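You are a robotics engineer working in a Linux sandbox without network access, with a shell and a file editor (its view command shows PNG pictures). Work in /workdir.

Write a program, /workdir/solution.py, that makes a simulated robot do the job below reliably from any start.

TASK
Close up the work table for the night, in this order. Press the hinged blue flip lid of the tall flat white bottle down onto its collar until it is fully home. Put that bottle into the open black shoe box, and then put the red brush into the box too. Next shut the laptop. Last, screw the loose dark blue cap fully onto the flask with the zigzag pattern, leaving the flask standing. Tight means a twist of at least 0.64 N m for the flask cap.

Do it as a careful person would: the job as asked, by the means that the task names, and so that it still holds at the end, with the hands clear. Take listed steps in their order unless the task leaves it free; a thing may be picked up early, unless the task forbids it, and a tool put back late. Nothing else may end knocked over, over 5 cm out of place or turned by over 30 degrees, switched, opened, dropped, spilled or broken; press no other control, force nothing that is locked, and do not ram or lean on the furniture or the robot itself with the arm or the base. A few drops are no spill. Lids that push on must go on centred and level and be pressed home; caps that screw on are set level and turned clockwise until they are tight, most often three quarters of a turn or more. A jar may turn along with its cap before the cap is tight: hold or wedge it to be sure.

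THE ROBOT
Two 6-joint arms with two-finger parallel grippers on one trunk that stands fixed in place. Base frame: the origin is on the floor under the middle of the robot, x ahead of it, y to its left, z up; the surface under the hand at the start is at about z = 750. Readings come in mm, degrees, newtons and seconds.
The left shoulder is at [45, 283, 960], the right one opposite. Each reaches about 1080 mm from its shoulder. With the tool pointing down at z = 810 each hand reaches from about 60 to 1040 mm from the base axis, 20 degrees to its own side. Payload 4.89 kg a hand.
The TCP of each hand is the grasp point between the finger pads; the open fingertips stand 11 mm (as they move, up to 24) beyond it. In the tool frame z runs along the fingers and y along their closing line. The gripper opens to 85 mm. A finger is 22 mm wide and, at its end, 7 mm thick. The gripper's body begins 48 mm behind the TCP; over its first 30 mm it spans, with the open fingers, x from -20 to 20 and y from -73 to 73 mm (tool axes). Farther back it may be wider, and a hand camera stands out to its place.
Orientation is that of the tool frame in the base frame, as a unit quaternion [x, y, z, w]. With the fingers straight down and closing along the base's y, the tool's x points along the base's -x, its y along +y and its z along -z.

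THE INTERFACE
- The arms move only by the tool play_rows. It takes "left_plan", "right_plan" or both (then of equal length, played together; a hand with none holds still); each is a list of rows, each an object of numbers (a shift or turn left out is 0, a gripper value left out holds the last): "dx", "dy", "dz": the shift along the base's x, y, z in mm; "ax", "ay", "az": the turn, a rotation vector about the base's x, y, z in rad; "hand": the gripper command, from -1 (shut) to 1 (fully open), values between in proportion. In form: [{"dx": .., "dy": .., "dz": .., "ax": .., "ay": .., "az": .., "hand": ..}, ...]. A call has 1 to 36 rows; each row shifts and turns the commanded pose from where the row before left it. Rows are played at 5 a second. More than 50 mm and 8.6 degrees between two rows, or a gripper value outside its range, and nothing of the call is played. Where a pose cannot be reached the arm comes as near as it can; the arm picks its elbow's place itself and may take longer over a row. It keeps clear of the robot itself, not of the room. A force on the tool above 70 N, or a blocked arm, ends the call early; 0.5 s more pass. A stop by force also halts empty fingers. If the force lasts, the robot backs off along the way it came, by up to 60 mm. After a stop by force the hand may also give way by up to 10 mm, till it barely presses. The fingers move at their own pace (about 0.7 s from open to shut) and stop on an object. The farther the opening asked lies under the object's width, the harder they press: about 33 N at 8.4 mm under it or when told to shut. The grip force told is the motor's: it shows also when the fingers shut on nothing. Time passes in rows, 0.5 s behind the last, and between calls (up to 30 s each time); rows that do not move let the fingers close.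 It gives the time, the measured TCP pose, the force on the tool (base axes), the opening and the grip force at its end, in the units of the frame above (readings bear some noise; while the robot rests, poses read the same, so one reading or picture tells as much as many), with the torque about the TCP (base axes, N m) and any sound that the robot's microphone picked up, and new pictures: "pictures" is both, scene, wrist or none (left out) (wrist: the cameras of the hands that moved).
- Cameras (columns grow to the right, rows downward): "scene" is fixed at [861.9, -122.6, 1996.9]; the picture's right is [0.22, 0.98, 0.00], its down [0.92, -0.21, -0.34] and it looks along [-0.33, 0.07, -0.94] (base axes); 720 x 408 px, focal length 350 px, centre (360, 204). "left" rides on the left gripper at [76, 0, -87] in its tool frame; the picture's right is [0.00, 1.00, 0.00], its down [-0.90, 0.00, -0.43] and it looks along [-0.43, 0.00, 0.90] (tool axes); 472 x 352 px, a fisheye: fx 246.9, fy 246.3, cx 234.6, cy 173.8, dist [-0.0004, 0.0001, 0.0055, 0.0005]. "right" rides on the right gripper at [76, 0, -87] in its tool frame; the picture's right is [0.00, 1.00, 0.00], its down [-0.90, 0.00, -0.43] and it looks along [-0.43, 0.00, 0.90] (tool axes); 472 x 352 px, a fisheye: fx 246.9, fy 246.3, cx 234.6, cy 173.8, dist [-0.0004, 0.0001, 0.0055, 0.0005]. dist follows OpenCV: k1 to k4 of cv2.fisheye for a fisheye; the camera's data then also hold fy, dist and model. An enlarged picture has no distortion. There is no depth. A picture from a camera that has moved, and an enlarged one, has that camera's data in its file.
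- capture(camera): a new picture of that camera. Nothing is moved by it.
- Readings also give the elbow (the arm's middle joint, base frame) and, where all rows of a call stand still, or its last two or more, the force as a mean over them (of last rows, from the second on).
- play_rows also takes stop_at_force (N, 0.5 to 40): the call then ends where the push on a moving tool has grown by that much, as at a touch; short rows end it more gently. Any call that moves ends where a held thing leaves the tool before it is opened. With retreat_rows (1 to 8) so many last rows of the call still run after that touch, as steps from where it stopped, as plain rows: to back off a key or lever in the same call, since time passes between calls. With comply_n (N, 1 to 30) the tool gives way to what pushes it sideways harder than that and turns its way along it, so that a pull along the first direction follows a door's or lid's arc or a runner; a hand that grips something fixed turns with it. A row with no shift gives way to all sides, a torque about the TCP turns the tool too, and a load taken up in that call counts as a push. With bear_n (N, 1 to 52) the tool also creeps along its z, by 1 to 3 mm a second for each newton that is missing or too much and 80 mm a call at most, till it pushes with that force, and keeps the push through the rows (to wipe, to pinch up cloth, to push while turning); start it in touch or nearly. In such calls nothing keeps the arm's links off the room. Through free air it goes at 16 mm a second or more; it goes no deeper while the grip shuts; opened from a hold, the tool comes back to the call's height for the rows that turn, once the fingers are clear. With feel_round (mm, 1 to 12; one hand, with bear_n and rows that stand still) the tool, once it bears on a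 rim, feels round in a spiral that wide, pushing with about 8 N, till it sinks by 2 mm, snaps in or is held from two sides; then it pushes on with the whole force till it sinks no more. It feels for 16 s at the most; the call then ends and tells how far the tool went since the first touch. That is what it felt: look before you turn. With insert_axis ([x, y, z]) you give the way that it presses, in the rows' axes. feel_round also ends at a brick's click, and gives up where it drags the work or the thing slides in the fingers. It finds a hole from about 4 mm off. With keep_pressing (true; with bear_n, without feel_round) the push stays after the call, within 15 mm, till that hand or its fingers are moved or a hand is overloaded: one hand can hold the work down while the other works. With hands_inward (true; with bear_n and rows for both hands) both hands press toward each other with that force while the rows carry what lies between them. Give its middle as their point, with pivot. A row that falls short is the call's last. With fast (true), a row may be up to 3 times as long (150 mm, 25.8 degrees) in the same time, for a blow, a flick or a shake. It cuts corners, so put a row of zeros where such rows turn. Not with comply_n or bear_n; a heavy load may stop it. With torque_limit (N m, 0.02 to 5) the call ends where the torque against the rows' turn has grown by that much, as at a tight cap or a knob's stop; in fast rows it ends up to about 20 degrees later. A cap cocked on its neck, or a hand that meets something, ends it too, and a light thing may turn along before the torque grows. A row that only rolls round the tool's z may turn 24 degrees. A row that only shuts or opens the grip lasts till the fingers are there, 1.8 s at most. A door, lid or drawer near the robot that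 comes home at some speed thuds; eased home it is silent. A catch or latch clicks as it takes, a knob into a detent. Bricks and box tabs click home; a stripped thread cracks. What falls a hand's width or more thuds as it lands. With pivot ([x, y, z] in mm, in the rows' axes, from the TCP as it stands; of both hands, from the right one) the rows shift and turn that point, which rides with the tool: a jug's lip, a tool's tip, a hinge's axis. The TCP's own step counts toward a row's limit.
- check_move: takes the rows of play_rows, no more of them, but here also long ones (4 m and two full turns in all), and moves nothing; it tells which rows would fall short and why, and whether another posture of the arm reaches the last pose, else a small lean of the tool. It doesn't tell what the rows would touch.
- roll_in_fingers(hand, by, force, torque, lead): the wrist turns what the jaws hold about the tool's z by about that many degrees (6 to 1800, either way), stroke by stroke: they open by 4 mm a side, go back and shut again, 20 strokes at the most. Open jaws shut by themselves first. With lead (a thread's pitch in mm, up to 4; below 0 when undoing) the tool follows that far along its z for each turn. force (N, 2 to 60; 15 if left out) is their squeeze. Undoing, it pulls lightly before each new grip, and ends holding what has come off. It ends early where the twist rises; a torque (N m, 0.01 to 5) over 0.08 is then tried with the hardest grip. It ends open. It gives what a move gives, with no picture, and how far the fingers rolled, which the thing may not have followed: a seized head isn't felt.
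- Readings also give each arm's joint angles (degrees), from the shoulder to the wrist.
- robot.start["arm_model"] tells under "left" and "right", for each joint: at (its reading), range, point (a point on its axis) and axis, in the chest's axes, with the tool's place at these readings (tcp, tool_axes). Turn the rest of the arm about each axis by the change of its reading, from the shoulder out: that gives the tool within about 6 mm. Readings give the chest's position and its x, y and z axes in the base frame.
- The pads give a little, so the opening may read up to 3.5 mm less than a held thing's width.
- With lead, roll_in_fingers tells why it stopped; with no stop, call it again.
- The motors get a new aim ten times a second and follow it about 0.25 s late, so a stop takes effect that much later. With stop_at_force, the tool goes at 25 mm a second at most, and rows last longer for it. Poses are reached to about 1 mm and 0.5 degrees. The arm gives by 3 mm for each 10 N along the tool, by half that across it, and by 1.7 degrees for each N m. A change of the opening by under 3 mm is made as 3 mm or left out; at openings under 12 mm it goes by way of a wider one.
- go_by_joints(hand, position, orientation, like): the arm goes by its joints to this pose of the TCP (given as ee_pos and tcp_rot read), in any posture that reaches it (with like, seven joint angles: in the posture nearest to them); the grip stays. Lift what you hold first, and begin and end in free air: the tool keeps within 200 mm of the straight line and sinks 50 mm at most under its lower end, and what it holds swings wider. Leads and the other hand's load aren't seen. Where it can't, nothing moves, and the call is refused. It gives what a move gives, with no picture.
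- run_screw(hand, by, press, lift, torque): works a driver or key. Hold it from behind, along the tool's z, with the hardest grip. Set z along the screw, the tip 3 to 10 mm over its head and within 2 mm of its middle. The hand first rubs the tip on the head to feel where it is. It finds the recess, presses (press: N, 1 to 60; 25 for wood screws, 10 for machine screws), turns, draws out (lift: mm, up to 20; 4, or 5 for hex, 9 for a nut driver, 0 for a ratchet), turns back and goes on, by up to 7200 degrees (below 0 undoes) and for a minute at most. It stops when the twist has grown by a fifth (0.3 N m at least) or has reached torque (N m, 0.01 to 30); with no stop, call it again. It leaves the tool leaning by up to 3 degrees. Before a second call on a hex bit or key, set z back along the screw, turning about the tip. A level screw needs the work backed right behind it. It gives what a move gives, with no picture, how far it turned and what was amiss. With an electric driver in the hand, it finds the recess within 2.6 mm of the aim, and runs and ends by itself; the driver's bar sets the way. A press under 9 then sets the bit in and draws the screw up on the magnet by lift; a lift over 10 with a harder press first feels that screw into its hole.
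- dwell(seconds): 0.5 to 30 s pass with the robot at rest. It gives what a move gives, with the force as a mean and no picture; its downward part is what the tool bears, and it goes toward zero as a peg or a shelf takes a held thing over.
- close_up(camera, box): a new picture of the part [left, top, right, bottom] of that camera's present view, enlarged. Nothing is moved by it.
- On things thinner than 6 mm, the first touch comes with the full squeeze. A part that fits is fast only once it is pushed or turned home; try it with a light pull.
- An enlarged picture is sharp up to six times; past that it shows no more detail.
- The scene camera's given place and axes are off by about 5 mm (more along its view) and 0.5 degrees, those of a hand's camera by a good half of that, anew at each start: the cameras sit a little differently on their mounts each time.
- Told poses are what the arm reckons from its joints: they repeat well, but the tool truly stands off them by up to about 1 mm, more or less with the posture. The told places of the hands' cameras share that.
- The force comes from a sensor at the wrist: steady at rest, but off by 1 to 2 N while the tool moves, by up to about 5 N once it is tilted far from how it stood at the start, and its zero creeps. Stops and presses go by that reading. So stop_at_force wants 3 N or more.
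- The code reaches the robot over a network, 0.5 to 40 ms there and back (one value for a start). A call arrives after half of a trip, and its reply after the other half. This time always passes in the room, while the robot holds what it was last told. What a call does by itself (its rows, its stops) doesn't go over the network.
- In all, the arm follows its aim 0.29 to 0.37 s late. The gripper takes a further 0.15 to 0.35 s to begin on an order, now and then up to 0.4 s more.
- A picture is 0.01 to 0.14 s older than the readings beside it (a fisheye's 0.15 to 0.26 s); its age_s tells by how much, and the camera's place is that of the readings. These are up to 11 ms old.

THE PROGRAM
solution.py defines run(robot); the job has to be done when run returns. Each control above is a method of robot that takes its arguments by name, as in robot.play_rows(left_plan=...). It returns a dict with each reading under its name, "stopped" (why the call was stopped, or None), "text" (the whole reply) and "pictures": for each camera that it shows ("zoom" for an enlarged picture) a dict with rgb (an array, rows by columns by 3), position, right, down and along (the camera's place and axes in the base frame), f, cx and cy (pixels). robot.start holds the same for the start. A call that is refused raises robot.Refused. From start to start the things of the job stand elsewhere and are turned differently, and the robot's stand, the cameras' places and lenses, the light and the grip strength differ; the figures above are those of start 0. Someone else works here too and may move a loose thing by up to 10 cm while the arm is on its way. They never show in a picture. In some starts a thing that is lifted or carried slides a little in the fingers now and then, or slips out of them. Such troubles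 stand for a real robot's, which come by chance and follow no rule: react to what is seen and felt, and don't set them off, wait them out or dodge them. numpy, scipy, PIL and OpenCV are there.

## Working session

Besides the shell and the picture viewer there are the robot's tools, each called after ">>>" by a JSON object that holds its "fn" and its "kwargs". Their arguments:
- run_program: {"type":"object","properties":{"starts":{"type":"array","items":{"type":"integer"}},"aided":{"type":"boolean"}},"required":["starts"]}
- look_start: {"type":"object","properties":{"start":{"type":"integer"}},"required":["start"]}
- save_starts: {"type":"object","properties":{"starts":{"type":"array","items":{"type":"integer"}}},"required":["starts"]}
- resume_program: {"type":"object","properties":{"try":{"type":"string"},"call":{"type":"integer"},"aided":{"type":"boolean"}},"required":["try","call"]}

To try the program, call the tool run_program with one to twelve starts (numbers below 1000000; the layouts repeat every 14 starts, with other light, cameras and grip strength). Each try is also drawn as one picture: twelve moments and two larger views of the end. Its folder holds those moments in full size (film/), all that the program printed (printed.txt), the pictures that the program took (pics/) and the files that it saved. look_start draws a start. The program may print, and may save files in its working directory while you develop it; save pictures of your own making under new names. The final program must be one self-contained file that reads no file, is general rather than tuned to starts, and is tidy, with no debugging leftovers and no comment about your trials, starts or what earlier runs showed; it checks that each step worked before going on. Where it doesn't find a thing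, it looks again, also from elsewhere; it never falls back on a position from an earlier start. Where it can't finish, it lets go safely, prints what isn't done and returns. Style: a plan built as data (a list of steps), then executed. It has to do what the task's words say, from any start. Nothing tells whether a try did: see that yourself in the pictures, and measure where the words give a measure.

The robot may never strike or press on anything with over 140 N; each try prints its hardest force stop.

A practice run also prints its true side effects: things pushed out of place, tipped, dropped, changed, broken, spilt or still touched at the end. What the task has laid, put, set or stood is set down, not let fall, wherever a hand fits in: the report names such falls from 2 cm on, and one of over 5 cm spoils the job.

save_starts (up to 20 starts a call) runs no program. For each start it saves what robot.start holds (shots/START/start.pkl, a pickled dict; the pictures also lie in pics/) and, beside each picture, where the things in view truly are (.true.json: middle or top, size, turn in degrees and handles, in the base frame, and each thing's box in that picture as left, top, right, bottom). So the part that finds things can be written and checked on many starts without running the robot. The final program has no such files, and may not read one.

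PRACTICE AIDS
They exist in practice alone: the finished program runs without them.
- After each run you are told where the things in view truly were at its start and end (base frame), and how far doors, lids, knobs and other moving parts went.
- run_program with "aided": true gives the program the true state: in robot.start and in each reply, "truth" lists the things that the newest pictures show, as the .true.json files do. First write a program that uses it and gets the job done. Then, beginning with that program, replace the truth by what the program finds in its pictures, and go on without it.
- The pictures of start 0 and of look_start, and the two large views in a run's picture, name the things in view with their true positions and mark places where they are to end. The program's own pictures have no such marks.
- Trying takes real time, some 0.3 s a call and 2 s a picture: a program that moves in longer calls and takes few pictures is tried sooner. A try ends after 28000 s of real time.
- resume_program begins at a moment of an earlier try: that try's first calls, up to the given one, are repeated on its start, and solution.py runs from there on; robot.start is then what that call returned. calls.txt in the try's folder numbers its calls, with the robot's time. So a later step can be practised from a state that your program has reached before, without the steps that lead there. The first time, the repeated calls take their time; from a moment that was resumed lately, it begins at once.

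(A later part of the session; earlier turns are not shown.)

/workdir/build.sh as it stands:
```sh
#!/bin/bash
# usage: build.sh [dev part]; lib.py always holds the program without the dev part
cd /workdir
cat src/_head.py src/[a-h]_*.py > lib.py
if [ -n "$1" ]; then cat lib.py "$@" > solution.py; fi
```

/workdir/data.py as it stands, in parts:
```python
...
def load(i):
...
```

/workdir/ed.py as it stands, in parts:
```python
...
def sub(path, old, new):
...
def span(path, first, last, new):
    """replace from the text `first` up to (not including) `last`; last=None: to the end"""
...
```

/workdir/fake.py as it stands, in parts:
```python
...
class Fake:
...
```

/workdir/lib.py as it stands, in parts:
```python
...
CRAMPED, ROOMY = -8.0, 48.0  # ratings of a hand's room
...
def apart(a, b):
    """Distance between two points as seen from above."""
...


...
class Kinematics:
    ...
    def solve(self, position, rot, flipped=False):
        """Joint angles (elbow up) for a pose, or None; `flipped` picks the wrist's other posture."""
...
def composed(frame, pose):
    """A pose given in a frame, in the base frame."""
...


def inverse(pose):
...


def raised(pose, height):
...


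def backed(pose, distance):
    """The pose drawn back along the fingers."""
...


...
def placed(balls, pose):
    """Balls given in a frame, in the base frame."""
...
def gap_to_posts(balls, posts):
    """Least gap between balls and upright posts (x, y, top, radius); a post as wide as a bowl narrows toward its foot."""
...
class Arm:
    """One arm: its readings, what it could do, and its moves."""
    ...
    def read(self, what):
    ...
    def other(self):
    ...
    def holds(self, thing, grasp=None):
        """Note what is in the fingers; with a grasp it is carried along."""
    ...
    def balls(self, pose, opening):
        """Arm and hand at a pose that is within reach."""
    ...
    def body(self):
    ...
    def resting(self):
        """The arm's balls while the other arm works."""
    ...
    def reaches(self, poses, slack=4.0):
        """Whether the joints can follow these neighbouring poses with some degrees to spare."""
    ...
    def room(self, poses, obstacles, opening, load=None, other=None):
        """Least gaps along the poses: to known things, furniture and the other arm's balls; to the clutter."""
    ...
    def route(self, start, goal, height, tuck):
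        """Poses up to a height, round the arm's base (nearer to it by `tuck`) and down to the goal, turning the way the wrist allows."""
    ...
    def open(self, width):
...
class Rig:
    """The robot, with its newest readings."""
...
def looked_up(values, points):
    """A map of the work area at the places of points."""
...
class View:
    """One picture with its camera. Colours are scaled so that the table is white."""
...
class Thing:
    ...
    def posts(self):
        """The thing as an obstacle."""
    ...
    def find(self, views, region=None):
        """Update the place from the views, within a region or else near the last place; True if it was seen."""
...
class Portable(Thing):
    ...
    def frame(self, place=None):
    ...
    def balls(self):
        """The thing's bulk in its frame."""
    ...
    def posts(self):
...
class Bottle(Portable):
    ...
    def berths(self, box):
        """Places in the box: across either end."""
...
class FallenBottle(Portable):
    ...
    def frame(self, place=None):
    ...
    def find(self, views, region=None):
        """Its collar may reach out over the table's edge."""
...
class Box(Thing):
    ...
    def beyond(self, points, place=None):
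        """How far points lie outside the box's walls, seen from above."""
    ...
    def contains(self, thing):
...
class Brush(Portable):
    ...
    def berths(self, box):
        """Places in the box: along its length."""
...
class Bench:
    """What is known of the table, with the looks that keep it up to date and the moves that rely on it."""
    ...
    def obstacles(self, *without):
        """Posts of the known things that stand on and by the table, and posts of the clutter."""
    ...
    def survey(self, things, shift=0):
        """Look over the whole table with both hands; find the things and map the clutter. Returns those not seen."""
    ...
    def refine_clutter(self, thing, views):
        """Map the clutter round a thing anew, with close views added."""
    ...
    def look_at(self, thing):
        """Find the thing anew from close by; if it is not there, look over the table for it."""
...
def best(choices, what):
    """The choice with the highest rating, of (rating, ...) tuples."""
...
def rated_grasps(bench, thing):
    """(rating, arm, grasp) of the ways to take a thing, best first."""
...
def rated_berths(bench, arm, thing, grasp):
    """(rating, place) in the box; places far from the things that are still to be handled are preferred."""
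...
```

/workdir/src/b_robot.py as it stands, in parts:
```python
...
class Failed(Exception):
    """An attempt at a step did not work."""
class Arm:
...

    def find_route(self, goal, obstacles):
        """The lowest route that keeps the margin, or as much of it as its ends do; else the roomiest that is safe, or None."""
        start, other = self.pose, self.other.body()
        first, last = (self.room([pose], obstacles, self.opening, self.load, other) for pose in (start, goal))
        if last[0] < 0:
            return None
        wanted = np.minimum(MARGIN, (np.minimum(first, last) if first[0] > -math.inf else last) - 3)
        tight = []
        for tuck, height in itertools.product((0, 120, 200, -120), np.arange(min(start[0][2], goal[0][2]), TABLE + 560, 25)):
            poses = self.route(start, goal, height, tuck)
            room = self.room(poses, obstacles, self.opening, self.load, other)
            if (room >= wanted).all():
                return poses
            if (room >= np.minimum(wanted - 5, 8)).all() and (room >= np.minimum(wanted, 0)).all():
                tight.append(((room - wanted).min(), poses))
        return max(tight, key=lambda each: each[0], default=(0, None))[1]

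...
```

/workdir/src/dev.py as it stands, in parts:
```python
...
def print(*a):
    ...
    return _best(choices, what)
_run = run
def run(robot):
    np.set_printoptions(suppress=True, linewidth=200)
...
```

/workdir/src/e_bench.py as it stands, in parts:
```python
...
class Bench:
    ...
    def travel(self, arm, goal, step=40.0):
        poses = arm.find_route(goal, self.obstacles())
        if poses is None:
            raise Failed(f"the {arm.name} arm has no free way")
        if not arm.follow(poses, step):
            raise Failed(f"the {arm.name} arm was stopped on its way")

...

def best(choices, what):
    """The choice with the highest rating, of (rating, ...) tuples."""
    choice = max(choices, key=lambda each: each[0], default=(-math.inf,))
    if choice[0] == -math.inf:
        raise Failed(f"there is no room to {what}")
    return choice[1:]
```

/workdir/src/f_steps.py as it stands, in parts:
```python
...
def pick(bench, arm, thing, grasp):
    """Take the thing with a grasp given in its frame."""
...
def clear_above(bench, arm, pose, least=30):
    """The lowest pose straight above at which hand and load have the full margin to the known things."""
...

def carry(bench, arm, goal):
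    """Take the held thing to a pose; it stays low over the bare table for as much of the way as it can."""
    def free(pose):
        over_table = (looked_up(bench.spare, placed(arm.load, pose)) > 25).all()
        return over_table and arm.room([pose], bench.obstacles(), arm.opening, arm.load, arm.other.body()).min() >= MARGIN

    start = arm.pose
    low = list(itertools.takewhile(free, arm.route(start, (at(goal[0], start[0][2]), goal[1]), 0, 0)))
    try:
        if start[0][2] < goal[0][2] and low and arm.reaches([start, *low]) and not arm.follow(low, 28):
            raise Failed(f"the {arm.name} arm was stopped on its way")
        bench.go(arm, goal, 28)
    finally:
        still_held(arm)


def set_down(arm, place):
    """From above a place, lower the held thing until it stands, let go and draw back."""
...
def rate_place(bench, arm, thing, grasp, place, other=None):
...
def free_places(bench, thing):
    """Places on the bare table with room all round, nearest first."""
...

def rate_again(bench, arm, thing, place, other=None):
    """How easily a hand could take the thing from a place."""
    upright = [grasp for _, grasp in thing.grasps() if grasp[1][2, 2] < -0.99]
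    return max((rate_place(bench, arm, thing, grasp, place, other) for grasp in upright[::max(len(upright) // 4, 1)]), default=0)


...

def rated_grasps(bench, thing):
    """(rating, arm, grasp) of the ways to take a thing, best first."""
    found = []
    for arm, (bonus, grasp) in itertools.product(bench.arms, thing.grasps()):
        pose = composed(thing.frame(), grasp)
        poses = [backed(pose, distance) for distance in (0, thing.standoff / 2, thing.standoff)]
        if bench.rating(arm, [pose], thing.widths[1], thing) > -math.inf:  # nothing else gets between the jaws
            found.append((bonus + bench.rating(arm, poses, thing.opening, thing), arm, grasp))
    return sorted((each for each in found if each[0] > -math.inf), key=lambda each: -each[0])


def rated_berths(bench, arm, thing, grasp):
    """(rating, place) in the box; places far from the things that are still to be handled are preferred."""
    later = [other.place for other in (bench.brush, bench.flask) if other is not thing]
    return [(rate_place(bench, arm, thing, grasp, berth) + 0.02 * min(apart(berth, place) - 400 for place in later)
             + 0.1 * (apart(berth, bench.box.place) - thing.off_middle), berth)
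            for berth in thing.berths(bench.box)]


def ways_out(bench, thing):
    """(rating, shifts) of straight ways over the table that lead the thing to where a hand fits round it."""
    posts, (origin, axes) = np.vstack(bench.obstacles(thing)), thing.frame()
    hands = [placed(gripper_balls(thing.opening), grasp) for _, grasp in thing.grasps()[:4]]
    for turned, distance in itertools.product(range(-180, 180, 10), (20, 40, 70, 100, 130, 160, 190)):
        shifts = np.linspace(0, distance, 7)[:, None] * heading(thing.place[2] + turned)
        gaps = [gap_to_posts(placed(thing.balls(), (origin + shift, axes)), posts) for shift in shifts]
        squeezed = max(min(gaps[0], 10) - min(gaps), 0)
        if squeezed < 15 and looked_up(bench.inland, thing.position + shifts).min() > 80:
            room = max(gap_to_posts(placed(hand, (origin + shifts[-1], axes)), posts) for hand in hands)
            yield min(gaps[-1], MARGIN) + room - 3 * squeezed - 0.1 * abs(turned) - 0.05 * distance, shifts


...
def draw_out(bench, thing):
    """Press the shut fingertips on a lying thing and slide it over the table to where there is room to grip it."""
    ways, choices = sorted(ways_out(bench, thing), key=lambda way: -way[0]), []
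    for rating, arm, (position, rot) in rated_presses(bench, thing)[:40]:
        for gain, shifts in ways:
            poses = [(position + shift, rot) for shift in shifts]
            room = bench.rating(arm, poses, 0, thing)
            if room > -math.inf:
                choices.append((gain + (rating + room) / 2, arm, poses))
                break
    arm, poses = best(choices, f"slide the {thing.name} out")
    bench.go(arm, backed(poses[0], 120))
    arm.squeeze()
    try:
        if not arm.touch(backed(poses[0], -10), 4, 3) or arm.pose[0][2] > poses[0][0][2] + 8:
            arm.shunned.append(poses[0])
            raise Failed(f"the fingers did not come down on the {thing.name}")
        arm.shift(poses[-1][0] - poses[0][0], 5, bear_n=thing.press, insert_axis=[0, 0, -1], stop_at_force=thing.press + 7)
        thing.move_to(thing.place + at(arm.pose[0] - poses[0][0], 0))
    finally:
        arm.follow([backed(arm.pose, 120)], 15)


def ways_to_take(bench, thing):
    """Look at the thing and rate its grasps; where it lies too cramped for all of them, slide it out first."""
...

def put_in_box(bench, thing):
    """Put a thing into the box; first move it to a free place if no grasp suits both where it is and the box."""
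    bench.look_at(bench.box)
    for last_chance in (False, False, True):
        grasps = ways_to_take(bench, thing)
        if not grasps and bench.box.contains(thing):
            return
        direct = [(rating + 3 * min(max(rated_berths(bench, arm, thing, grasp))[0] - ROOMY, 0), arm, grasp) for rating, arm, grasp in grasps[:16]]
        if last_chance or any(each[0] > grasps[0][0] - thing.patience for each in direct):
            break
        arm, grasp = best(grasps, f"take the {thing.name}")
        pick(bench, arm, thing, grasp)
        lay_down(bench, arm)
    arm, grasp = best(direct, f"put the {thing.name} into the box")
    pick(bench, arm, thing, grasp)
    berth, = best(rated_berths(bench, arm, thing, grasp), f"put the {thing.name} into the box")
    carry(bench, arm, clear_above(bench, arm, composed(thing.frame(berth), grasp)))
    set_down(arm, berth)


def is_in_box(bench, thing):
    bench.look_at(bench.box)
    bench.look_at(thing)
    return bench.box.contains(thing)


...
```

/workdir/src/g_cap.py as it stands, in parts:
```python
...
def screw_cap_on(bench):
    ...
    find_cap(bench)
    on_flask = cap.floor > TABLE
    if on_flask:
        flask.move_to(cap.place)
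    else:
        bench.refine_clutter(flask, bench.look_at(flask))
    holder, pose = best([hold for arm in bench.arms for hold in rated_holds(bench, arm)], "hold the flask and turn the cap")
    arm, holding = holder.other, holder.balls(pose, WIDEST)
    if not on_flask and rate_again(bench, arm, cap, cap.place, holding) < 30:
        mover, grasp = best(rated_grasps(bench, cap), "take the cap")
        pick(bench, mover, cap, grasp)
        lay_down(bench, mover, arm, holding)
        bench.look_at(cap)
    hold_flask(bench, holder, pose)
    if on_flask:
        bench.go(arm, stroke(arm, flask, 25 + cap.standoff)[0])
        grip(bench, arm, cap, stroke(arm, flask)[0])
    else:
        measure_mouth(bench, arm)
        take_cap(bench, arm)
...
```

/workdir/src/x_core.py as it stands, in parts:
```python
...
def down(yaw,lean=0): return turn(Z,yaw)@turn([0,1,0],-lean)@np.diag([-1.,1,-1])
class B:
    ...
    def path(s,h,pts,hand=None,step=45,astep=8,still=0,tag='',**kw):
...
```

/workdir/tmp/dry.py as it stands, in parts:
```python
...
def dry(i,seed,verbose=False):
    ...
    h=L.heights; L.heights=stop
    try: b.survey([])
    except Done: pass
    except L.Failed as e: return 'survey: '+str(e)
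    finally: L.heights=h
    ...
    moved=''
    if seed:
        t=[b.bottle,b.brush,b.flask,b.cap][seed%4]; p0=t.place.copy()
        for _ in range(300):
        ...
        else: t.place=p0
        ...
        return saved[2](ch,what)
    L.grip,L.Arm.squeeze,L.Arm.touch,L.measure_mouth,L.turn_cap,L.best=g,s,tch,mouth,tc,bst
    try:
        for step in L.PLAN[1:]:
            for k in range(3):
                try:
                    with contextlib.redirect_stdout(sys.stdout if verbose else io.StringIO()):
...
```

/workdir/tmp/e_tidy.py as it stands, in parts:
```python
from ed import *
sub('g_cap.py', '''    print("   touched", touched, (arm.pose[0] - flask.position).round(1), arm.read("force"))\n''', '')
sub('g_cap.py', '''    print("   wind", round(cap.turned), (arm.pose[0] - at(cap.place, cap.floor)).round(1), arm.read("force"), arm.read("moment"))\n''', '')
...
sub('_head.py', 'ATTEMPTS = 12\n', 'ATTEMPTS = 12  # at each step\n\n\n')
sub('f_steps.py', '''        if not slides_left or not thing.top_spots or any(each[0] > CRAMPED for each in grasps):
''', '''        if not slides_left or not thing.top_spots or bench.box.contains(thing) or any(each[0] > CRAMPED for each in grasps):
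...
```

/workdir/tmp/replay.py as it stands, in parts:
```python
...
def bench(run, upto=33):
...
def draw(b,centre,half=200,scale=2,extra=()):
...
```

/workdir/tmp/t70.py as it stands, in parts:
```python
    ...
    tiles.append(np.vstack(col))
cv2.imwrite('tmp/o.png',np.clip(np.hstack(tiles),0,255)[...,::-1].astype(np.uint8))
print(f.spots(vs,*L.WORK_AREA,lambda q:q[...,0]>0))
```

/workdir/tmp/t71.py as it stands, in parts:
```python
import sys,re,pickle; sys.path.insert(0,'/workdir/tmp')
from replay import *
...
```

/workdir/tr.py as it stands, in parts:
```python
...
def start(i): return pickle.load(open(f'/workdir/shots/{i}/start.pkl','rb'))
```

```bash
cd /workdir; cat >> tmp/replay.py <<'EOF'
import glob, json
def pic_views(run, upto=10**9):
    """Views from a run's pics folder (no dev log needed); the other arm is taken as parked"""
    rig=L.Rig(fake.Fake(tr.start(int(run.split('start')[-1])%14),L.Kinematics)); out=[]
    for f in sorted(glob.glob(f'/workdir/runs/{run}/pics/*.json'),key=lambda f:int(f.split('/')[-1].split('_')[0])):
        n,cam=f.split('/')[-1][:-5].split('_')[:2]; n=int(n)
        if n==0 or n>upto or cam not in('left','right'): continue
        p=json.load(open(f)); p['rgb']=cv2.imread(f[:-4]+'png')[...,::-1]; arm=rig.arms[cam=='right']
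        rot=np.array([p[k] for k in('right','down','along')]).T@np.array([[0,1,0],[-.9025,0,-.4308],[-.4308,0,.9025]])
        rot=L.Rotation.from_matrix(rot).as_matrix(); pose=np.array(p['position'])-rot@arm.camera,rot
        v=L.View(p,np.vstack([arm.balls(pose,85),arm.other.parked])); v.n,v.pose,v.kind=n,pose,cam; out.append(v)
    return out
def bench_of(run, sv):
    b=L.Bench(fake.Fake(tr.start(int(run.split('start')[-1])%14),L.Kinematics)); it=iter(sv)
    b.SURVEY=[(400,400)]*((len(sv)+1)//2); b.picture=lambda arm: next(it,sv[-1]); go=b.go; b.go=lambda *a:None
    b.survey(b.things); b.go=go; del b.SURVEY
    return b
EOF
cat > tmp/t72.py <<'EOF'
import sys; sys.path.insert(0,'/workdir/tmp')
from replay import *
run='052_start112'; vs=pic_views(run,180); print([v.n for v in vs])
b=bench_of(run,vs[:10]); R=lambda a,c:[v for v in vs if a<=v.n<=c]
print([(t.name,t.place) for t in b.things])
b.bottle.find(R(44,51)); b.box.find(R(74,81)); b.bottle.find(R(84,91)); b.refine_clutter(b.bottle,R(84,91)); print(b.box.place,b.bottle.place)
b.bottle.place[:]=357,362,186,0
b.box.find(R(128,135)); print(b.box.place,b.box.quality)
b.bottle.find(R(117,127)); print(b.bottle.place,b.bottle.quality)
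b.brush.place[:]=618,11,165
for rating,arm,grasp in L.rated_grasps(b,b.brush)[:3]:
    print(arm.name,round(rating),grasp[0],[round(r,0) for r,_ in L.rated_berths(b,arm,b.brush,grasp)])
cv2.imwrite('tmp/o.png',draw(b,(550,200),350,1))
EOF
python3 tmp/t72.py
```

```text
[5, 8, 12, 15, 19, 24, 28, 31, 35, 38, 44, 48, 51, 57, 62, 74, 77, 81, 84, 88, 91, 95, 98, 102, 106, 109, 112, 116, 119, 136, 139, 143, 146, 149, 153, 156, 159, 163, 166, 169, 173, 177]
[('box', array([458.9, 374.2,   6.3])), ('bottle', array([384.5,  32.9, 324.3, 109.4])), ('brush', array([728.7,   7.5, 169.2])), ('laptop', array([819.1, 249.6, -16.3, 111.6])), ('flask', array([ 520.5, -464.8])), ('cap', array([ 498.5, -349.5]))]
[457.2 374.2   6.4] [383.4  30.2 325.3   0. ]
[457.2 374.2   6.4] 0.0
[357. 362. 186.   0.] 0.0
left 60 [45.  0. 36.] [-inf, -inf, -inf, -inf, -inf, -inf, -inf, -inf, -inf, -inf, -inf, -inf, -inf, -inf, -inf, -inf]
right 59 [45.  0. 36.] [-inf, -inf, -inf, -inf, -inf, -inf, -inf, -inf, -inf, -inf, -inf, -inf, -inf, -inf, -inf, -inf]
left 59 [45.  0. 36.] [-inf, -inf, -inf, -inf, -inf, -inf, -inf, -inf, -inf, -inf, -inf, -inf, -inf, -inf, -inf, -inf]
```

```bash
cd /workdir; cat >> tmp/t72.py <<'EOF'
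rating,arm,grasp=L.rated_grasps(b,b.brush)[0]
for berth in b.brush.berths(b.box)[8:]:
    pose=L.composed(b.brush.frame(berth),grasp); load=L.placed(b.brush.balls(),L.inverse(grasp)); ob=b.obstacles(b.brush)[0],b.clutter[b.clutter[:,2]>825]
    print(np.round(berth),arm.reaches([L.raised(pose,h) for h in range(0,201,40)]),arm.room([pose],ob,56,load,arm.other.resting()),arm.room([L.backed(pose,100),L.raised(pose,110)],ob,56,None,arm.other.resting()))
c=b.clutter; print(c[(b.box.beyond(c)<110)&(c[:,2]>825)])
EOF
python3 tmp/t72.py | tail -n +8 | head -40
```

```text
left 59 [45.  0. 36.] [-inf, -inf, -inf, -inf, -inf, -inf, -inf, -inf, -inf, -inf, -inf, -inf, -inf, -inf, -inf, -inf]
[472. 376.   6.] False [-inf -inf] [-inf -inf]
[472. 376. 186.] True [-18.  45.] [ 1. 45.]
[487. 378.   6.] False [-inf -inf] [-inf -inf]
[487. 378. 186.] True [-18.  45.] [ 1. 45.]
[496. 379.   6.] False [-inf -inf] [-inf -inf]
[496. 379. 186.] True [-18.  45.] [ 1. 45.]
[504. 379.   6.] False [-inf -inf] [-inf -inf]
[504. 379. 186.] True [-18.  45.] [ 1. 45.]
[]
```

View /workdir/tmp/o.png

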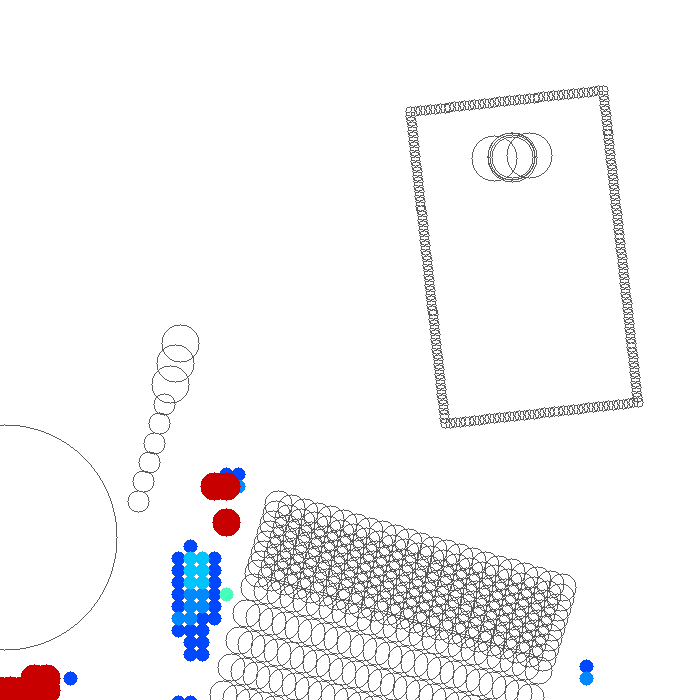

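```bash
cd /workdir; cat > tmp/e.py <<'EOF'
from ed import *
span('f_steps.py', 'def rate_again(', 'def rated_grasps(', '''def from_above(arm, thing):
    """A few ways (bonus, arm, grasp) to take a thing with the fingers straight down."""
    upright = [grasp for _, grasp in thing.grasps() if grasp[1][2, 2] < -0.99]
    return [(0, arm, grasp) for grasp in upright[::max(len(upright) // 4, 1)]]


def rate_again(bench, thing, place, ways, other=None):
    """How easily the thing could be taken from a place in one of some ways."""
    return max((bonus + rate_place(bench, arm, thing, grasp, place, arm.other.parked if other is None else other)
                for bonus, arm, grasp in ways), default=0)


def lay_down(bench, arm, ways=None, other=None):
    """Put the held thing on a free place of the table where it is easy to take again, or else back where it came from."""
    thing, choices = arm.held, [(-1000, None)]
    places = list(free_places(bench, thing))
    for place in places[::len(places) // 200 * 2 + 1]:
        rating = rate_place(bench, arm, thing, arm.grasp, place) - 0.03 * apart(place, thing.place)
        if rating > -math.inf:
            choices.append((rating + max(rate_again(bench, thing, place, ways or from_above(arm, thing), other), -200), place))
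    place, = best(choices, f"lay the {thing.name} down")
    pose = composed(thing.frame(place), arm.grasp)
    carry(bench, arm, clear_above(bench, arm, pose, int(np.clip(arm.pose[0][2] - pose[0][2], 30, thing.slide + 15))))
    set_down(arm, place)


''')
span('f_steps.py', 'def put_in_box(', 'def is_in_box(', '''def suiting_box(bench, thing, ways):
    """Ways (rating, arm, grasp) to take a thing, marked down as they lack room in the box; best first."""
    ways = [(rating + 3 * min(max(rated_berths(bench, arm, thing, grasp))[0] - ROOMY, 0), arm, grasp) for rating, arm, grasp in ways]
    return sorted((way for way in ways if way[0] > -math.inf), key=lambda way: -way[0])


def put_in_box(bench, thing):
    """Put a thing into the box; first move it to a free place if no grasp suits both where it is and the box."""
    bench.look_at(bench.box)
    for last_chance in (False, False, True):
        grasps = ways_to_take(bench, thing)
        if not grasps and bench.box.contains(thing):
            return
        direct = suiting_box(bench, thing, grasps[:16])
        if last_chance or any(each[0] > grasps[0][0] - thing.patience for each in direct):
            break
        wanted = suiting_box(bench, thing, [(bonus, arm, grasp) for arm in bench.arms for bonus, grasp in thing.grasps()])
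        arm, grasp = best(grasps, f"take the {thing.name}")
        pick(bench, arm, thing, grasp)
        lay_down(bench, arm, wanted[:5])
    arm, grasp = best(direct, f"put the {thing.name} into the box")
    pick(bench, arm, thing, grasp)
    berth, = best(rated_berths(bench, arm, thing, grasp), f"put the {thing.name} into the box")
    carry(bench, arm, clear_above(bench, arm, composed(thing.frame(berth), grasp)))
    set_down(arm, berth)


''')
sub('g_cap.py', "rate_again(bench, arm, cap, cap.place, holding) < 30", "rate_again(bench, cap, cap.place, from_above(arm, cap), holding) < 30")
sub('g_cap.py', "lay_down(bench, mover, arm, holding)", "lay_down(bench, mover, from_above(arm, cap), holding)")
EOF
python3 -c "import sys; sys.path.insert(0,'.'); exec(open('tmp/e.py').read())"; ./build.sh; sed -n 70,100p tmp/dry.py; cat > tmp/t73.py <<'EOF'
import sys,pickle; sys.path.insert(0,'/workdir/tmp')
from replay import *
for i in range(14):
    M=pickle.load(open(f'tmp/map{i}.pkl','rb')); b=L.Bench(fake.Fake(tr.start(i),L.Kinematics)); b.inland=M['inland']; b.bowl.middle=M['bowl']
    for t,p in zip(b.things,M['places']): t.place=p
    B=lambda t:np.array([[*t.place,z,38] for z in (790,850,910)]) if t is b.flask else (t.posts()-[0,0,10,0] if t is b.box else L.placed(t.balls(),t.frame()))
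    L.FAR=200
    print(i,[p.round(0).astype(int).tolist()[:3] for p in (b.box.place,b.bottle.place,b.flask.place)],'gaps',[round(L.gap_to_posts(B(t),np.vstack([b.obstacles(t)[0],M['clutter']]))) for t in (b.box,b.bottle,b.flask)],'inland',[round(L.looked_up(b.inland,B(t)).min()) for t in (b.box,b.bottle,b.flask)])
EOF
python3 tmp/t73.py
```

```text
                        except L.Failed as e:
                            if 'no lid to press' in str(e): b.bottle.place[3]=0
                            elif 'onto its base' not in str(e): raise
                        if step.check and not step.check(b): notes.append('check '+step.task); continue
                    break
                except L.Failed as e: notes.append('!'+str(e))
            else: return f'FAIL {moved} {step.task}: {notes}'
    finally: L.grip,L.Arm.squeeze,L.Arm.touch=grip,sq,touch; L.measure_mouth,L.turn_cap,L.best=saved; dry.b=b
    return f'ok {moved} {notes}'
if __name__=='__main__':
    for seed in eval(sys.argv[2]):
        for i in eval(sys.argv[1]):
            t=time.time(); r=dry(i,seed,len(sys.argv)>3); print(i,seed,f'{time.time()-t:.0f}s',r,flush=True)
0 [[454, 372, 6], [384, 34, 322], [523, -466]] gaps [104, 191, 25] inland [0, 48, 173]
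1 [[436, 434, 195], [542, 142, 343], [454, -151]] gaps [89, 67, 87] inland [0, 220, 174]
2 [[508, 304, 34], [488, -139, 253], [412, -243]] gaps [-5, 51, 46] inland [42, 192, 126]
3 [[432, 179, 76], [472, -168, 204], [345, -115]] gaps [67, 64, 64] inland [24, 186, 66]
4 [[431, 289, 103], [432, 77, 269], [437, -89]] gaps [3, 17, 102] inland [0, 128, 156]
5 [[399, 332, 8], [416, 11, 31], [377, -235]] gaps [101, 112, 67] inland [0, 126, 93]
6 [[598, 357, 90], [533, -11, 1], [392, -107]] gaps [-5, 27, 96] inland [0, 240, 114]
7 [[399, 341, 136], [340, 94, 4], [471, -90]] gaps [82, 82, 70] inland [0, 12, 192]
8 [[540, 328, 130], [570, -14, 33], [435, -146]] gaps [10, 49, 111] inland [0, 228, 108]
9 [[528, 400, 167], [296, 126, 167], [474, -93]] gaps [-1, 82, 64] inland [0, 18, 198]
10 [[426, 384, 141], [343, -220, 192], [434, -89]] gaps [84, 86, 86] inland [0, 60, 156]
11 [[496, 349, 124], [464, -139, 233], [467, -489]] gaps [71, 130, 27] inland [0, 132, 124]
12 [[506, 378, 146], [346, 21, 53], [518, -149]] gaps [11, 163, 23] inland [0, 54, 234]
13 [[469, 421, 159], [508, 178, 262], [498, -147]] gaps [69, 84, 85] inland [0, 106, 180]
```

```bash
cd /workdir; python3 - <<'EOF'
s=open('tmp/dry.py').read()
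s=s.replace("""    if seed:
        t=[b.bottle""","""    if seed>=1000:
        b.box.place=b.bottle.place=b.flask.place=None
        B=lambda t:np.array([[*t.place,z,38] for z in (790,850,910)]) if t is b.flask else (t.posts()-[0,0,10,0] if t is b.box else L.placed(t.balls(),t.frame()))
        for t,lo,hi,gap in ((b.box,(390,170,0),(600,440,180),0),(b.bottle,(295,-220,0,110),(575,180,360,110),17),(b.flask,(345,-490),(525,-85),23)):
            while 1:
                t.place=rng.uniform(lo,hi)
                if L.gap_to_posts(B(t),np.vstack(b.obstacles(t)))>gap and (t is b.box or b.box.beyond(B(t)).min()>20) and B(t)[:,0].min()>235 and b.box.beyond(b.clutter).min()>0 and b.box.beyond(b.brush.posts()).min()>15: break
        moved=str([t.place[:3].round().astype(int).tolist() for t in (b.box,b.bottle,b.flask)])
    elif seed:
        t=[b.bottle""")
open('tmp/dry.py','w').write(s)
EOF
(python3 tmp/dry.py 'range(0,7)' '[0,1000]' > tmp/a.txt & python3 tmp/dry.py 'range(7,14)' '[0,1000]' > tmp/b.txt; wait); cat tmp/a.txt tmp/b.txt | cut -c1-260
```

```text
0 0 13s ok  ['take the brush -7', 'lay brush', 'lay cap']
1 0 10s ok  ['lay brush']
2 0 18s ok  ['lay brush']
3 0 14s ok  ['lay brush']
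4 0 14s ok  ['lay brush']
5 0 10s ok  ['lay brush']
6 0 14s ok  ['take the brush -5', 'lay brush']
0 1000 10s ok [[416, 297, 180], [525, -215, 206], [382, -250]] ['take the brush -7', 'lay brush']
1 1000 19s ok [[429, 230, 54], [440, -64, 151], [481, -455]] ['lay brush', 'lay cap']
2 1000 13s ok [[475, 327, 52], [372, -80, 104], [516, -87]] ['lay brush']
3 1000 22s ok [[545, 329, 63], [513, -105, 245], [474, -458]] ['lay brush', 'lay cap']
4 1000 14s ok [[447, 320, 158], [425, -23, 83], [473, -130]] ['lay brush']
5 1000 10s ok [[496, 391, 6], [420, 4, 166], [436, -113]] ['lay brush']
6 1000 17s ok [[523, 331, 37], [503, -55, 284], [366, -258]] ['take the brush -4', 'lay brush']
7 0 10s ok  ['slide brush']
8 0 19s ok  ['take the brush -6', 'lay brush']
9 0 10s ok  ['lay brush']
10 0 12s ok  ['lay brush']
11 0 7s ok  ['lay cap']
12 0 10s ok  ['lay brush']
13 0 12s ok  ['lay brush']
7 1000 11s ok [[440, 421, 11], [354, -168, 152], [393, -260]] ['slide brush']
8 1000 19s ok [[595, 305, 65], [387, -2, 43], [443, -444]] ['take the brush -6', 'lay brush', 'lay cap']
9 1000 12s ok [[459, 425, 156], [398, -125, 88], [367, -228]] ['lay brush']
10 1000 10s ok [[448, 212, 84], [302, -185, 332], [418, -187]] ['slide brush']
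11 1000 5s ok [[412, 310, 15], [296, -50, 199], [514, -124]] []
12 1000 43s FAIL [[443, 171, 114], [321, 34, 116], [481, -245]] put the brush into the box: ['slide brush', 'slide brush', 'take the brush -inf', '!there is no room to take the brush', 'slide brush', 'slide brush', 'take the brush -inf', '!there is no room to 
13 1000 10s ok [[589, 243, 82], [411, 148, 105], [446, -463]] ['slide brush', 'lay cap']
```

```bash
cd /workdir; cp lib.py tmp/lib_a.py; (python3 tmp/dry.py 'range(0,7)' 'range(1001,1006)' > tmp/a.txt & python3 tmp/dry.py 'range(7,14)' 'range(1001,1006)' > tmp/b.txt; wait); cat tmp/a.txt tmp/b.txt | wc -l; cat tmp/a.txt tmp/b.txt | grep "FAIL\|'!\|check\|survey\|views\|lay bottle" | cut -c1-280
```

```text
70
1 1001 12s FAIL [[565, 398, 75], [406, -181, 257], [503, -129]] put the bottle into the box: ['!the left arm has no free way', 'lay bottle', '!the left arm has no free way', 'lay bottle', '!the left arm has no free way']
2 1001 3s FAIL [[469, 281, 14], [316, -106, 324], [404, -126]] put the bottle into the box: ['take the bottle -inf', '!there is no room to take the bottle', 'take the bottle -inf', '!there is no room to take the bottle', 'take the bottle -inf', '!there is no room to take the bott
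9 1002 28s FAIL [[449, 326, 101], [343, -106, 207], [371, -420]] screw the cap onto the flask: ['lay brush', 'lay cap', 'take the cap -inf', '!there is no room to take the cap', 'lay cap', 'take the cap -inf', '!there is no room to take the cap', 'lay cap', 'take the cap -inf', '
12 1002 18s FAIL [[434, 225, 1], [363, -165, 271], [463, -464]] screw the cap onto the flask: ['lay brush', 'lay cap', 'take the cap -inf', '!there is no room to take the cap', 'lay cap', 'take the cap -inf', '!there is no room to take the cap', 'lay cap', 'take the cap -inf', '!
13 1002 21s FAIL [[476, 345, 103], [535, 113, 255], [459, -469]] put the brush into the box: ['lay brush', '!the right arm has no free way', 'lay brush', '!the right arm has no free way', 'lay brush', '!the right arm has no free way']
9 1003 8s FAIL [[503, 273, 75], [472, 1, 241], [461, -489]] screw the cap onto the flask: ['slide brush', 'hold the flask and turn the cap -inf', '!there is no room to hold the flask and turn the cap', 'hold the flask and turn the cap -inf', '!there is no room to hold the flask a
8 1004 13s FAIL [[438, 184, 151], [382, -220, 247], [482, -175]] put the bottle into the box: ['!the left arm has no free way', 'lay bottle', '!the left arm has no free way', 'lay bottle', '!the left arm has no free way']
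```

```bash
cd /workdir; cat > tmp/t74.py <<'EOF'
import sys; sys.path.insert(0,'/workdir/tmp')
from dry import *
fr=L.Arm.find_route; said=[]
def spy(self,goal,obstacles):
    r=fr(self,goal,obstacles)
    if r is None and not said:
        said.append(1); other=self.other.body(); st=self.pose
        print('  from',st[0],st[1][:,2],'to',goal[0],goal[1][:,2],[self.room([p],obstacles,self.opening,self.load,other) for p in (st,goal)],'joints',self.model.solve(*st),self.model.solve(*goal))
        for tuck in (0,120,-120):
            print('  ',tuck,[(int(h),self.reaches(P),*self.room(P,obstacles,self.opening,self.load,other).round().tolist()) for h in np.arange(min(st[0][2],goal[0][2]),1310,75) for P in [self.route(st,goal,h,tuck)]])
    return r
L.Arm.find_route=spy
for i,s in eval(sys.argv[1]):
    said.clear(); print(i,s,dry(i,s)[:110])
EOF
python3 tmp/t74.py '[(1,1001),(8,1004),(13,1002)]'
```

```text
1 1001 FAIL [[565, 398, 75], [406, -181, 257], [503, -129]] put the bottle into the box: ['!the left arm has no free 
8 1004 FAIL [[438, 184, 151], [382, -220, 247], [482, -175]] put the bottle into the box: ['!the left arm has no free
13 1002 FAIL [[476, 345, 103], [535, 113, 255], [459, -469]] put the brush into the box: ['lay brush', '!the right arm
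```

```bash
cd /workdir; sed -i 's/^fr=L.Arm/import functools; print=functools.partial(print,file=sys.stderr)\nfr=L.Arm/' tmp/t74.py; python3 tmp/t74.py '[(1,1001),(8,1004),(13,1002)]'
```

```text
  from [ 400.6 -179.9  908. ] [ 0.7 -0.2 -0.7] to [ 596.8  493.4 1066. ] [-0.7  0.2 -0.7] [array([31.5, 45. ]), array([31.4, 45. ])] joints [  59.6   32.9  105.8  173.2  120.9 -143.3] [-13.4  31.7  61.   51.4 109.6 -20.8]
   0 [(908, True, -25.0, -0.0), (983, True, -23.0, 7.0), (1058, True, -23.0, 7.0), (1133, True, -23.0, 13.0), (1208, True, -18.0, 45.0), (1283, False, -inf, -inf)]
   120 [(908, True, -23.0, 45.0), (983, True, -23.0, 45.0), (1058, True, -11.0, 45.0), (1133, True, -11.0, 45.0), (1208, True, -18.0, 45.0), (1283, False, -inf, -inf)]
   -120 [(908, True, -25.0, -22.0), (983, True, -23.0, -13.0), (1058, True, -23.0, 10.0), (1133, True, -23.0, 13.0), (1208, False, -inf, -inf), (1283, False, -inf, -inf)]
1 1001 FAIL [[565, 398, 75], [406, -181, 257], [503, -129]] put the bottle into the box: ['!the left arm has no free 
  from [ 377.  -217.6  908. ] [ 0.6 -0.3 -0.7] to [ 354.   238.8 1066. ] [-0.3 -0.6 -0.7] [array([18.7, 45. ]), array([31.4, 45. ])] joints [  61.2   34.2  104.5  177.   115.6 -151.3] [-15.8 -15.2 116.2  65.7  60.1  35.1]
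   0 [(908, True, -23.0, 45.0), (983, True, -26.0, 45.0), (1058, True, -36.0, 45.0), (1133, True, -43.0, 45.0), (1208, True, -45.0, 45.0), (1283, False, -inf, -inf)]
   120 [(908, True, -23.0, 45.0), (983, True, -23.0, 45.0), (1058, True, -19.0, 45.0), (1133, True, -32.0, 45.0), (1208, True, -40.0, 45.0), (1283, True, -35.0, 45.0)]
   -120 [(908, True, -26.0, 45.0), (983, True, -34.0, 45.0), (1058, True, -40.0, 45.0), (1133, False, -inf, -inf), (1208, False, -inf, -inf), (1283, False, -inf, -inf)]
8 1004 FAIL [[438, 184, 151], [382, -220, 247], [482, -175]] put the bottle into the box: ['!the left arm has no free
  from [515.4  98.8 808. ] [ 0. -0. -1.] to [477.  338.8 981. ] [ 0.  0. -1.] [array([37.4, 45. ]), array([19.4, 45. ])] joints [ 37.5  39.   88.8 127.8  90.  -19.9] [ 52.3  59.5  23.5  83.1  90.  129.3]
   0 [(808, True, -24.0, 45.0), (883, True, -19.0, 45.0), (958, True, -19.0, 45.0), (1033, False, -inf, -inf), (1108, False, -inf, -inf), (1183, False, -inf, -inf), (1258, False, -inf, -inf)]
   120 [(808, True, -19.0, 45.0), (883, True, -19.0, 45.0), (958, True, -19.0, 45.0), (1033, False, -inf, -inf), (1108, False, -inf, -inf), (1183, False, -inf, -inf), (1258, False, -inf, -inf)]
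   -120 [(808, False, -inf, -inf), (883, False, -inf, -inf), (958, False, -inf, -inf), (1033, False, -inf, -inf), (1108, False, -inf, -inf), (1183, False, -inf, -inf), (1258, False, -inf, -inf)]
13 1002 FAIL [[476, 345, 103], [535, 113, 255], [459, -469]] put the brush into the box: ['lay brush', '!the right arm
```

```bash
cd /workdir; cat > tmp/e.py <<'EOF'
from ed import *
sub('b_robot.py', '''    def find_route(self, goal, obstacles):
        """The lowest route that keeps the margin, or as much of it as its ends do; else the roomiest that is safe, or None."""
        start, other = self.pose, self.other.body()
''', '''    def find_route(self, start, goal, obstacles, other):
        """The lowest route that keeps the margin, or as much of it as its ends do; else the roomiest that is safe, or None."""
''')
sub('e_bench.py', "arm.find_route(goal, self.obstacles())", "arm.find_route(arm.pose, goal, self.obstacles(), arm.other.body())")
span('e_bench.py', 'def best(', None, '''def ranked(choices):
    """The possible ones of (rating, ...) tuples, best first."""
    return sorted((choice for choice in choices if choice[0] > -math.inf), key=lambda choice: -choice[0])


def best(choices, what):
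    """The choice with the highest rating, of (rating, ...) tuples."""
    for choice in ranked(choices):
        return choice[1:]
    raise Failed(f"there is no room to {what}")
''') if False else None
EOF
cat ed.py; python3 -c "import sys; sys.path.insert(0,'.'); exec(open('tmp/e.py').read())"; grep -n "sorted((each for each in found\|sorted((way" src/*.py
```

```text
"""dev: tolerant edits; reports misses instead of aborting"""
def sub(path, old, new):
    path='/workdir/src/'+path if not path.startswith('/') else path
    s=open(path).read()
    if s.count(old)!=1:
        print('MISS',s.count(old),path,repr(old[:70])); return
    open(path,'w').write(s.replace(old,new))
def span(path, first, last, new):
    """replace from the text `first` up to (not including) `last`; last=None: to the end"""
    path='/workdir/src/'+path
    s=open(path).read()
    if first not in s or (last and last not in s[s.index(first):]):
        print('MISS span',path,first,last); return
    a=s.index(first); b=s.index(last,a) if last else len(s)
    open(path,'w').write(s[:a]+new+s[b:])
src/f_steps.py:158:    return sorted((each for each in found if each[0] > -math.inf), key=lambda each: -each[0])
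src/f_steps.py:189:    return sorted((each for each in found if each[0] > -math.inf), key=lambda each: -each[0])
src/f_steps.py:228:    return sorted((way for way in ways if way[0] > -math.inf), key=lambda way: -way[0])
```

```bash
cd /workdir; cat > tmp/e.py <<'EOF'
from ed import *
span('e_bench.py', 'def best(', None, '''def ranked(choices):
    """The possible ones among (rating, ...) tuples, best first."""
    return sorted((choice for choice in choices if choice[0] > -math.inf), key=lambda choice: -choice[0])


def best(choices, what):
    """The choice with the highest rating, without that."""
    choices = ranked(choices)
    if not choices:
        raise Failed(f"there is no room to {what}")
    return choices[0][1:]
''')
import re
s=open('/workdir/src/f_steps.py').read()
s=s.replace("sorted((each for each in found if each[0] > -math.inf), key=lambda each: -each[0])","ranked(found)")
s=s.replace("ways, choices = sorted(ways_out(bench, thing), key=lambda way: -way[0]), []","ways, choices = ranked(ways_out(bench, thing)), []")
open('/workdir/src/f_steps.py','w').write(s)
sub('f_steps.py', 'def carry(bench, arm, goal):', '''def can_carry(bench, arm, thing, grasp, place):
    """Whether there is a free way to a place for a thing that the hand holds or is about to take."""
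    taken = arm.held is thing
    arm.holds(thing, grasp)
    start = arm.pose if taken else clear_above(bench, arm, composed(thing.frame(), grasp), thing.least_lift)
    goal = clear_above(bench, arm, composed(thing.frame(place), grasp))
    poses = arm.find_route(start, goal, bench.obstacles(), arm.other.resting())
    if not taken:
        arm.holds(None)
    return poses is not None


def carry(bench, arm, goal):''')
sub('f_steps.py', "thing, choices = arm.held, [(-1000, None)]", "thing, choices = arm.held, []")
sub('f_steps.py', '''    place, = best(choices, f"lay the {thing.name} down")
''', '''    place = next((place for _, place in ranked(choices)[:12] if can_carry(bench, arm, thing, arm.grasp, place)), None)
''')
span('f_steps.py', 'def suiting_box(', 'def is_in_box(', '''def into_box(bench, thing, ways):
    """(rating, arm, grasp, berth) for some ways to take a thing, marked down as they lack room in the box; best first."""
    return ranked((rating + 3 * min(room - ROOMY, 0), arm, grasp, berth)
                  for rating, arm, grasp in ways for room, berth in rated_berths(bench, arm, thing, grasp)[:2])


def put_in_box(bench, thing):
    """Put a thing into the box; first move it to a free place if no grasp suits both where it is and the box."""
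    bench.look_at(bench.box)
    for patience in (thing.patience, thing.patience, math.inf):
        grasps = ways_to_take(bench, thing)
        if not grasps and bench.box.contains(thing):
            return
        for rating, arm, grasp, berth in into_box(bench, thing, grasps[:16]):
            if rating > grasps[0][0] - patience and can_carry(bench, arm, thing, grasp, berth):
                pick(bench, arm, thing, grasp)
                carry(bench, arm, clear_above(bench, arm, composed(thing.frame(berth), grasp)))
                set_down(arm, berth)
                return
        wanted = into_box(bench, thing, [(bonus, arm, grasp) for arm in bench.arms for bonus, grasp in thing.grasps()])
        arm, grasp = best(grasps, f"take the {thing.name}")
        pick(bench, arm, thing, grasp)
        lay_down(bench, arm, [way[:3] for way in wanted[:8]])
    raise Failed(f"there is no room to put the {thing.name} into the box")


''')
span('f_steps.py', 'def rated_berths(', 'def ways_out(', '''def rated_berths(bench, arm, thing, grasp):
    """(rating, place) in the box, best first; places far from the things that are still to be handled are preferred."""
    later = [other.place for other in (bench.brush, bench.flask) if other is not thing]
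    return ranked((rate_place(bench, arm, thing, grasp, berth) + 0.02 * min(apart(berth, place) - 400 for place in later)
                   + 0.1 * (apart(berth, bench.box.place) - thing.off_middle), berth)
                  for berth in thing.berths(bench.box))


''')
sub('/workdir/tmp/dry.py', "    L.grip,L.Arm.squeeze,L.Arm.touch,L.measure_mouth,L.turn_cap,L.best=g,s,tch,mouth,tc,bst\n", """    L.grip,L.Arm.squeeze,L.Arm.touch,L.measure_mouth,L.turn_cap,L.best=g,s,tch,mouth,tc,bst
    ld=L.lay_down
    def lay(bench,arm,*a): t=arm.held; ld(bench,arm,*a); notes.append('lay '+t.name+(str(t.place[:3].round().astype(int).tolist()) if verbose else ''))
    L.lay_down=lay
""")
sub('/workdir/tmp/dry.py', "saved; dry.b=b", "saved; dry.b=b; L.lay_down=ld")
sub('dev.py', "_run = run\n", '''_pick = pick
def pick(bench, arm, thing, grasp):
    print(f"    [pick] {thing.name} {arm.name} {grasp[0].round()} z {grasp[1][:, 2].round(2)}")
    _pick(bench, arm, thing, grasp)
_run = run
''')
EOF
python3 -c "import sys; sys.path.insert(0,'.'); exec(open('tmp/e.py').read())"; ./build.sh; cat > tmp/some.py <<'EOF'
import sys; sys.path.insert(0,'/workdir/tmp')
from dry import *
for i,s in eval(sys.argv[1]):
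    t=time.time(); r=dry(i,s,len(sys.argv)>2); print(i,s,f'{time.time()-t:.0f}s',r[:330],flush=True)
EOF
(python3 tmp/some.py '[(1,1001),(8,1004),(13,1002)]' > tmp/a.txt & python3 tmp/some.py '[(9,1002),(12,1002),(9,1003)]' v > tmp/b.txt; wait); cat tmp/a.txt; grep -v "^ *the\|reach\|brush [0-9]" tmp/b.txt
```

```text
1 1001 20s ok [[565, 398, 75], [406, -181, 257], [503, -129]] ['lay brush']
8 1004 22s ok [[438, 184, 151], [382, -220, 247], [482, -175]] ['take the brush -7', 'lay brush']
13 1002 16s ok [[476, 345, 103], [535, 113, 255], [459, -469]] ['lay brush', 'lay cap']
    hold the flask and turn the cap 116.0
    take the cap 54.0
    take the cap -inf
    hold the flask and turn the cap 116.0
    take the cap 60.0
    take the cap -inf
    hold the flask and turn the cap 116.0
    take the cap 60.0
    take the cap -inf
9 1002 27s FAIL [[449, 326, 101], [343, -106, 207], [371, -420]] screw the cap onto the flask: ['lay brush[530, -20, 214]', 'lay cap[380, -140]', 'take the cap -inf', '!there is no room to take the cap', 'lay cap[380, -140]', 'take the cap -inf', '!there is no room to take the cap', 'lay cap[380, -140]', 'take the cap -inf', '!there is no 
    hold the flask and turn the cap 114.0
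    take the cap 56.0
    take the cap -inf
    hold the flask and turn the cap 114.0
    take the cap 59.0
    take the cap -inf
    hold the flask and turn the cap 114.0
    take the cap 59.0
    take the cap -inf
12 1002 19s FAIL [[434, 225, 1], [363, -165, 271], [463, -464]] screw the cap onto the flask: ['lay brush[470, -80, 170]', 'lay cap[470, -320]', 'take the cap -inf', '!there is no room to take the cap', 'lay cap[470, -320]', 'take the cap -inf', '!there is no room to take the cap', 'lay cap[470, -320]', 'take the cap -inf', '!there is no ro
    slide the brush out 92.0
    hold the flask and turn the cap -inf
    hold the flask and turn the cap -inf
    hold the flask and turn the cap -inf
9 1003 7s FAIL [[503, 273, 75], [472, 1, 241], [461, -489]] screw the cap onto the flask: ['slide brush', 'hold the flask and turn the cap -inf', '!there is no room to hold the flask and turn the cap', 'hold the flask and turn the cap -inf', '!there is no room to hold the flask and turn the cap', 'hold the flask and turn the cap -inf', '!
```

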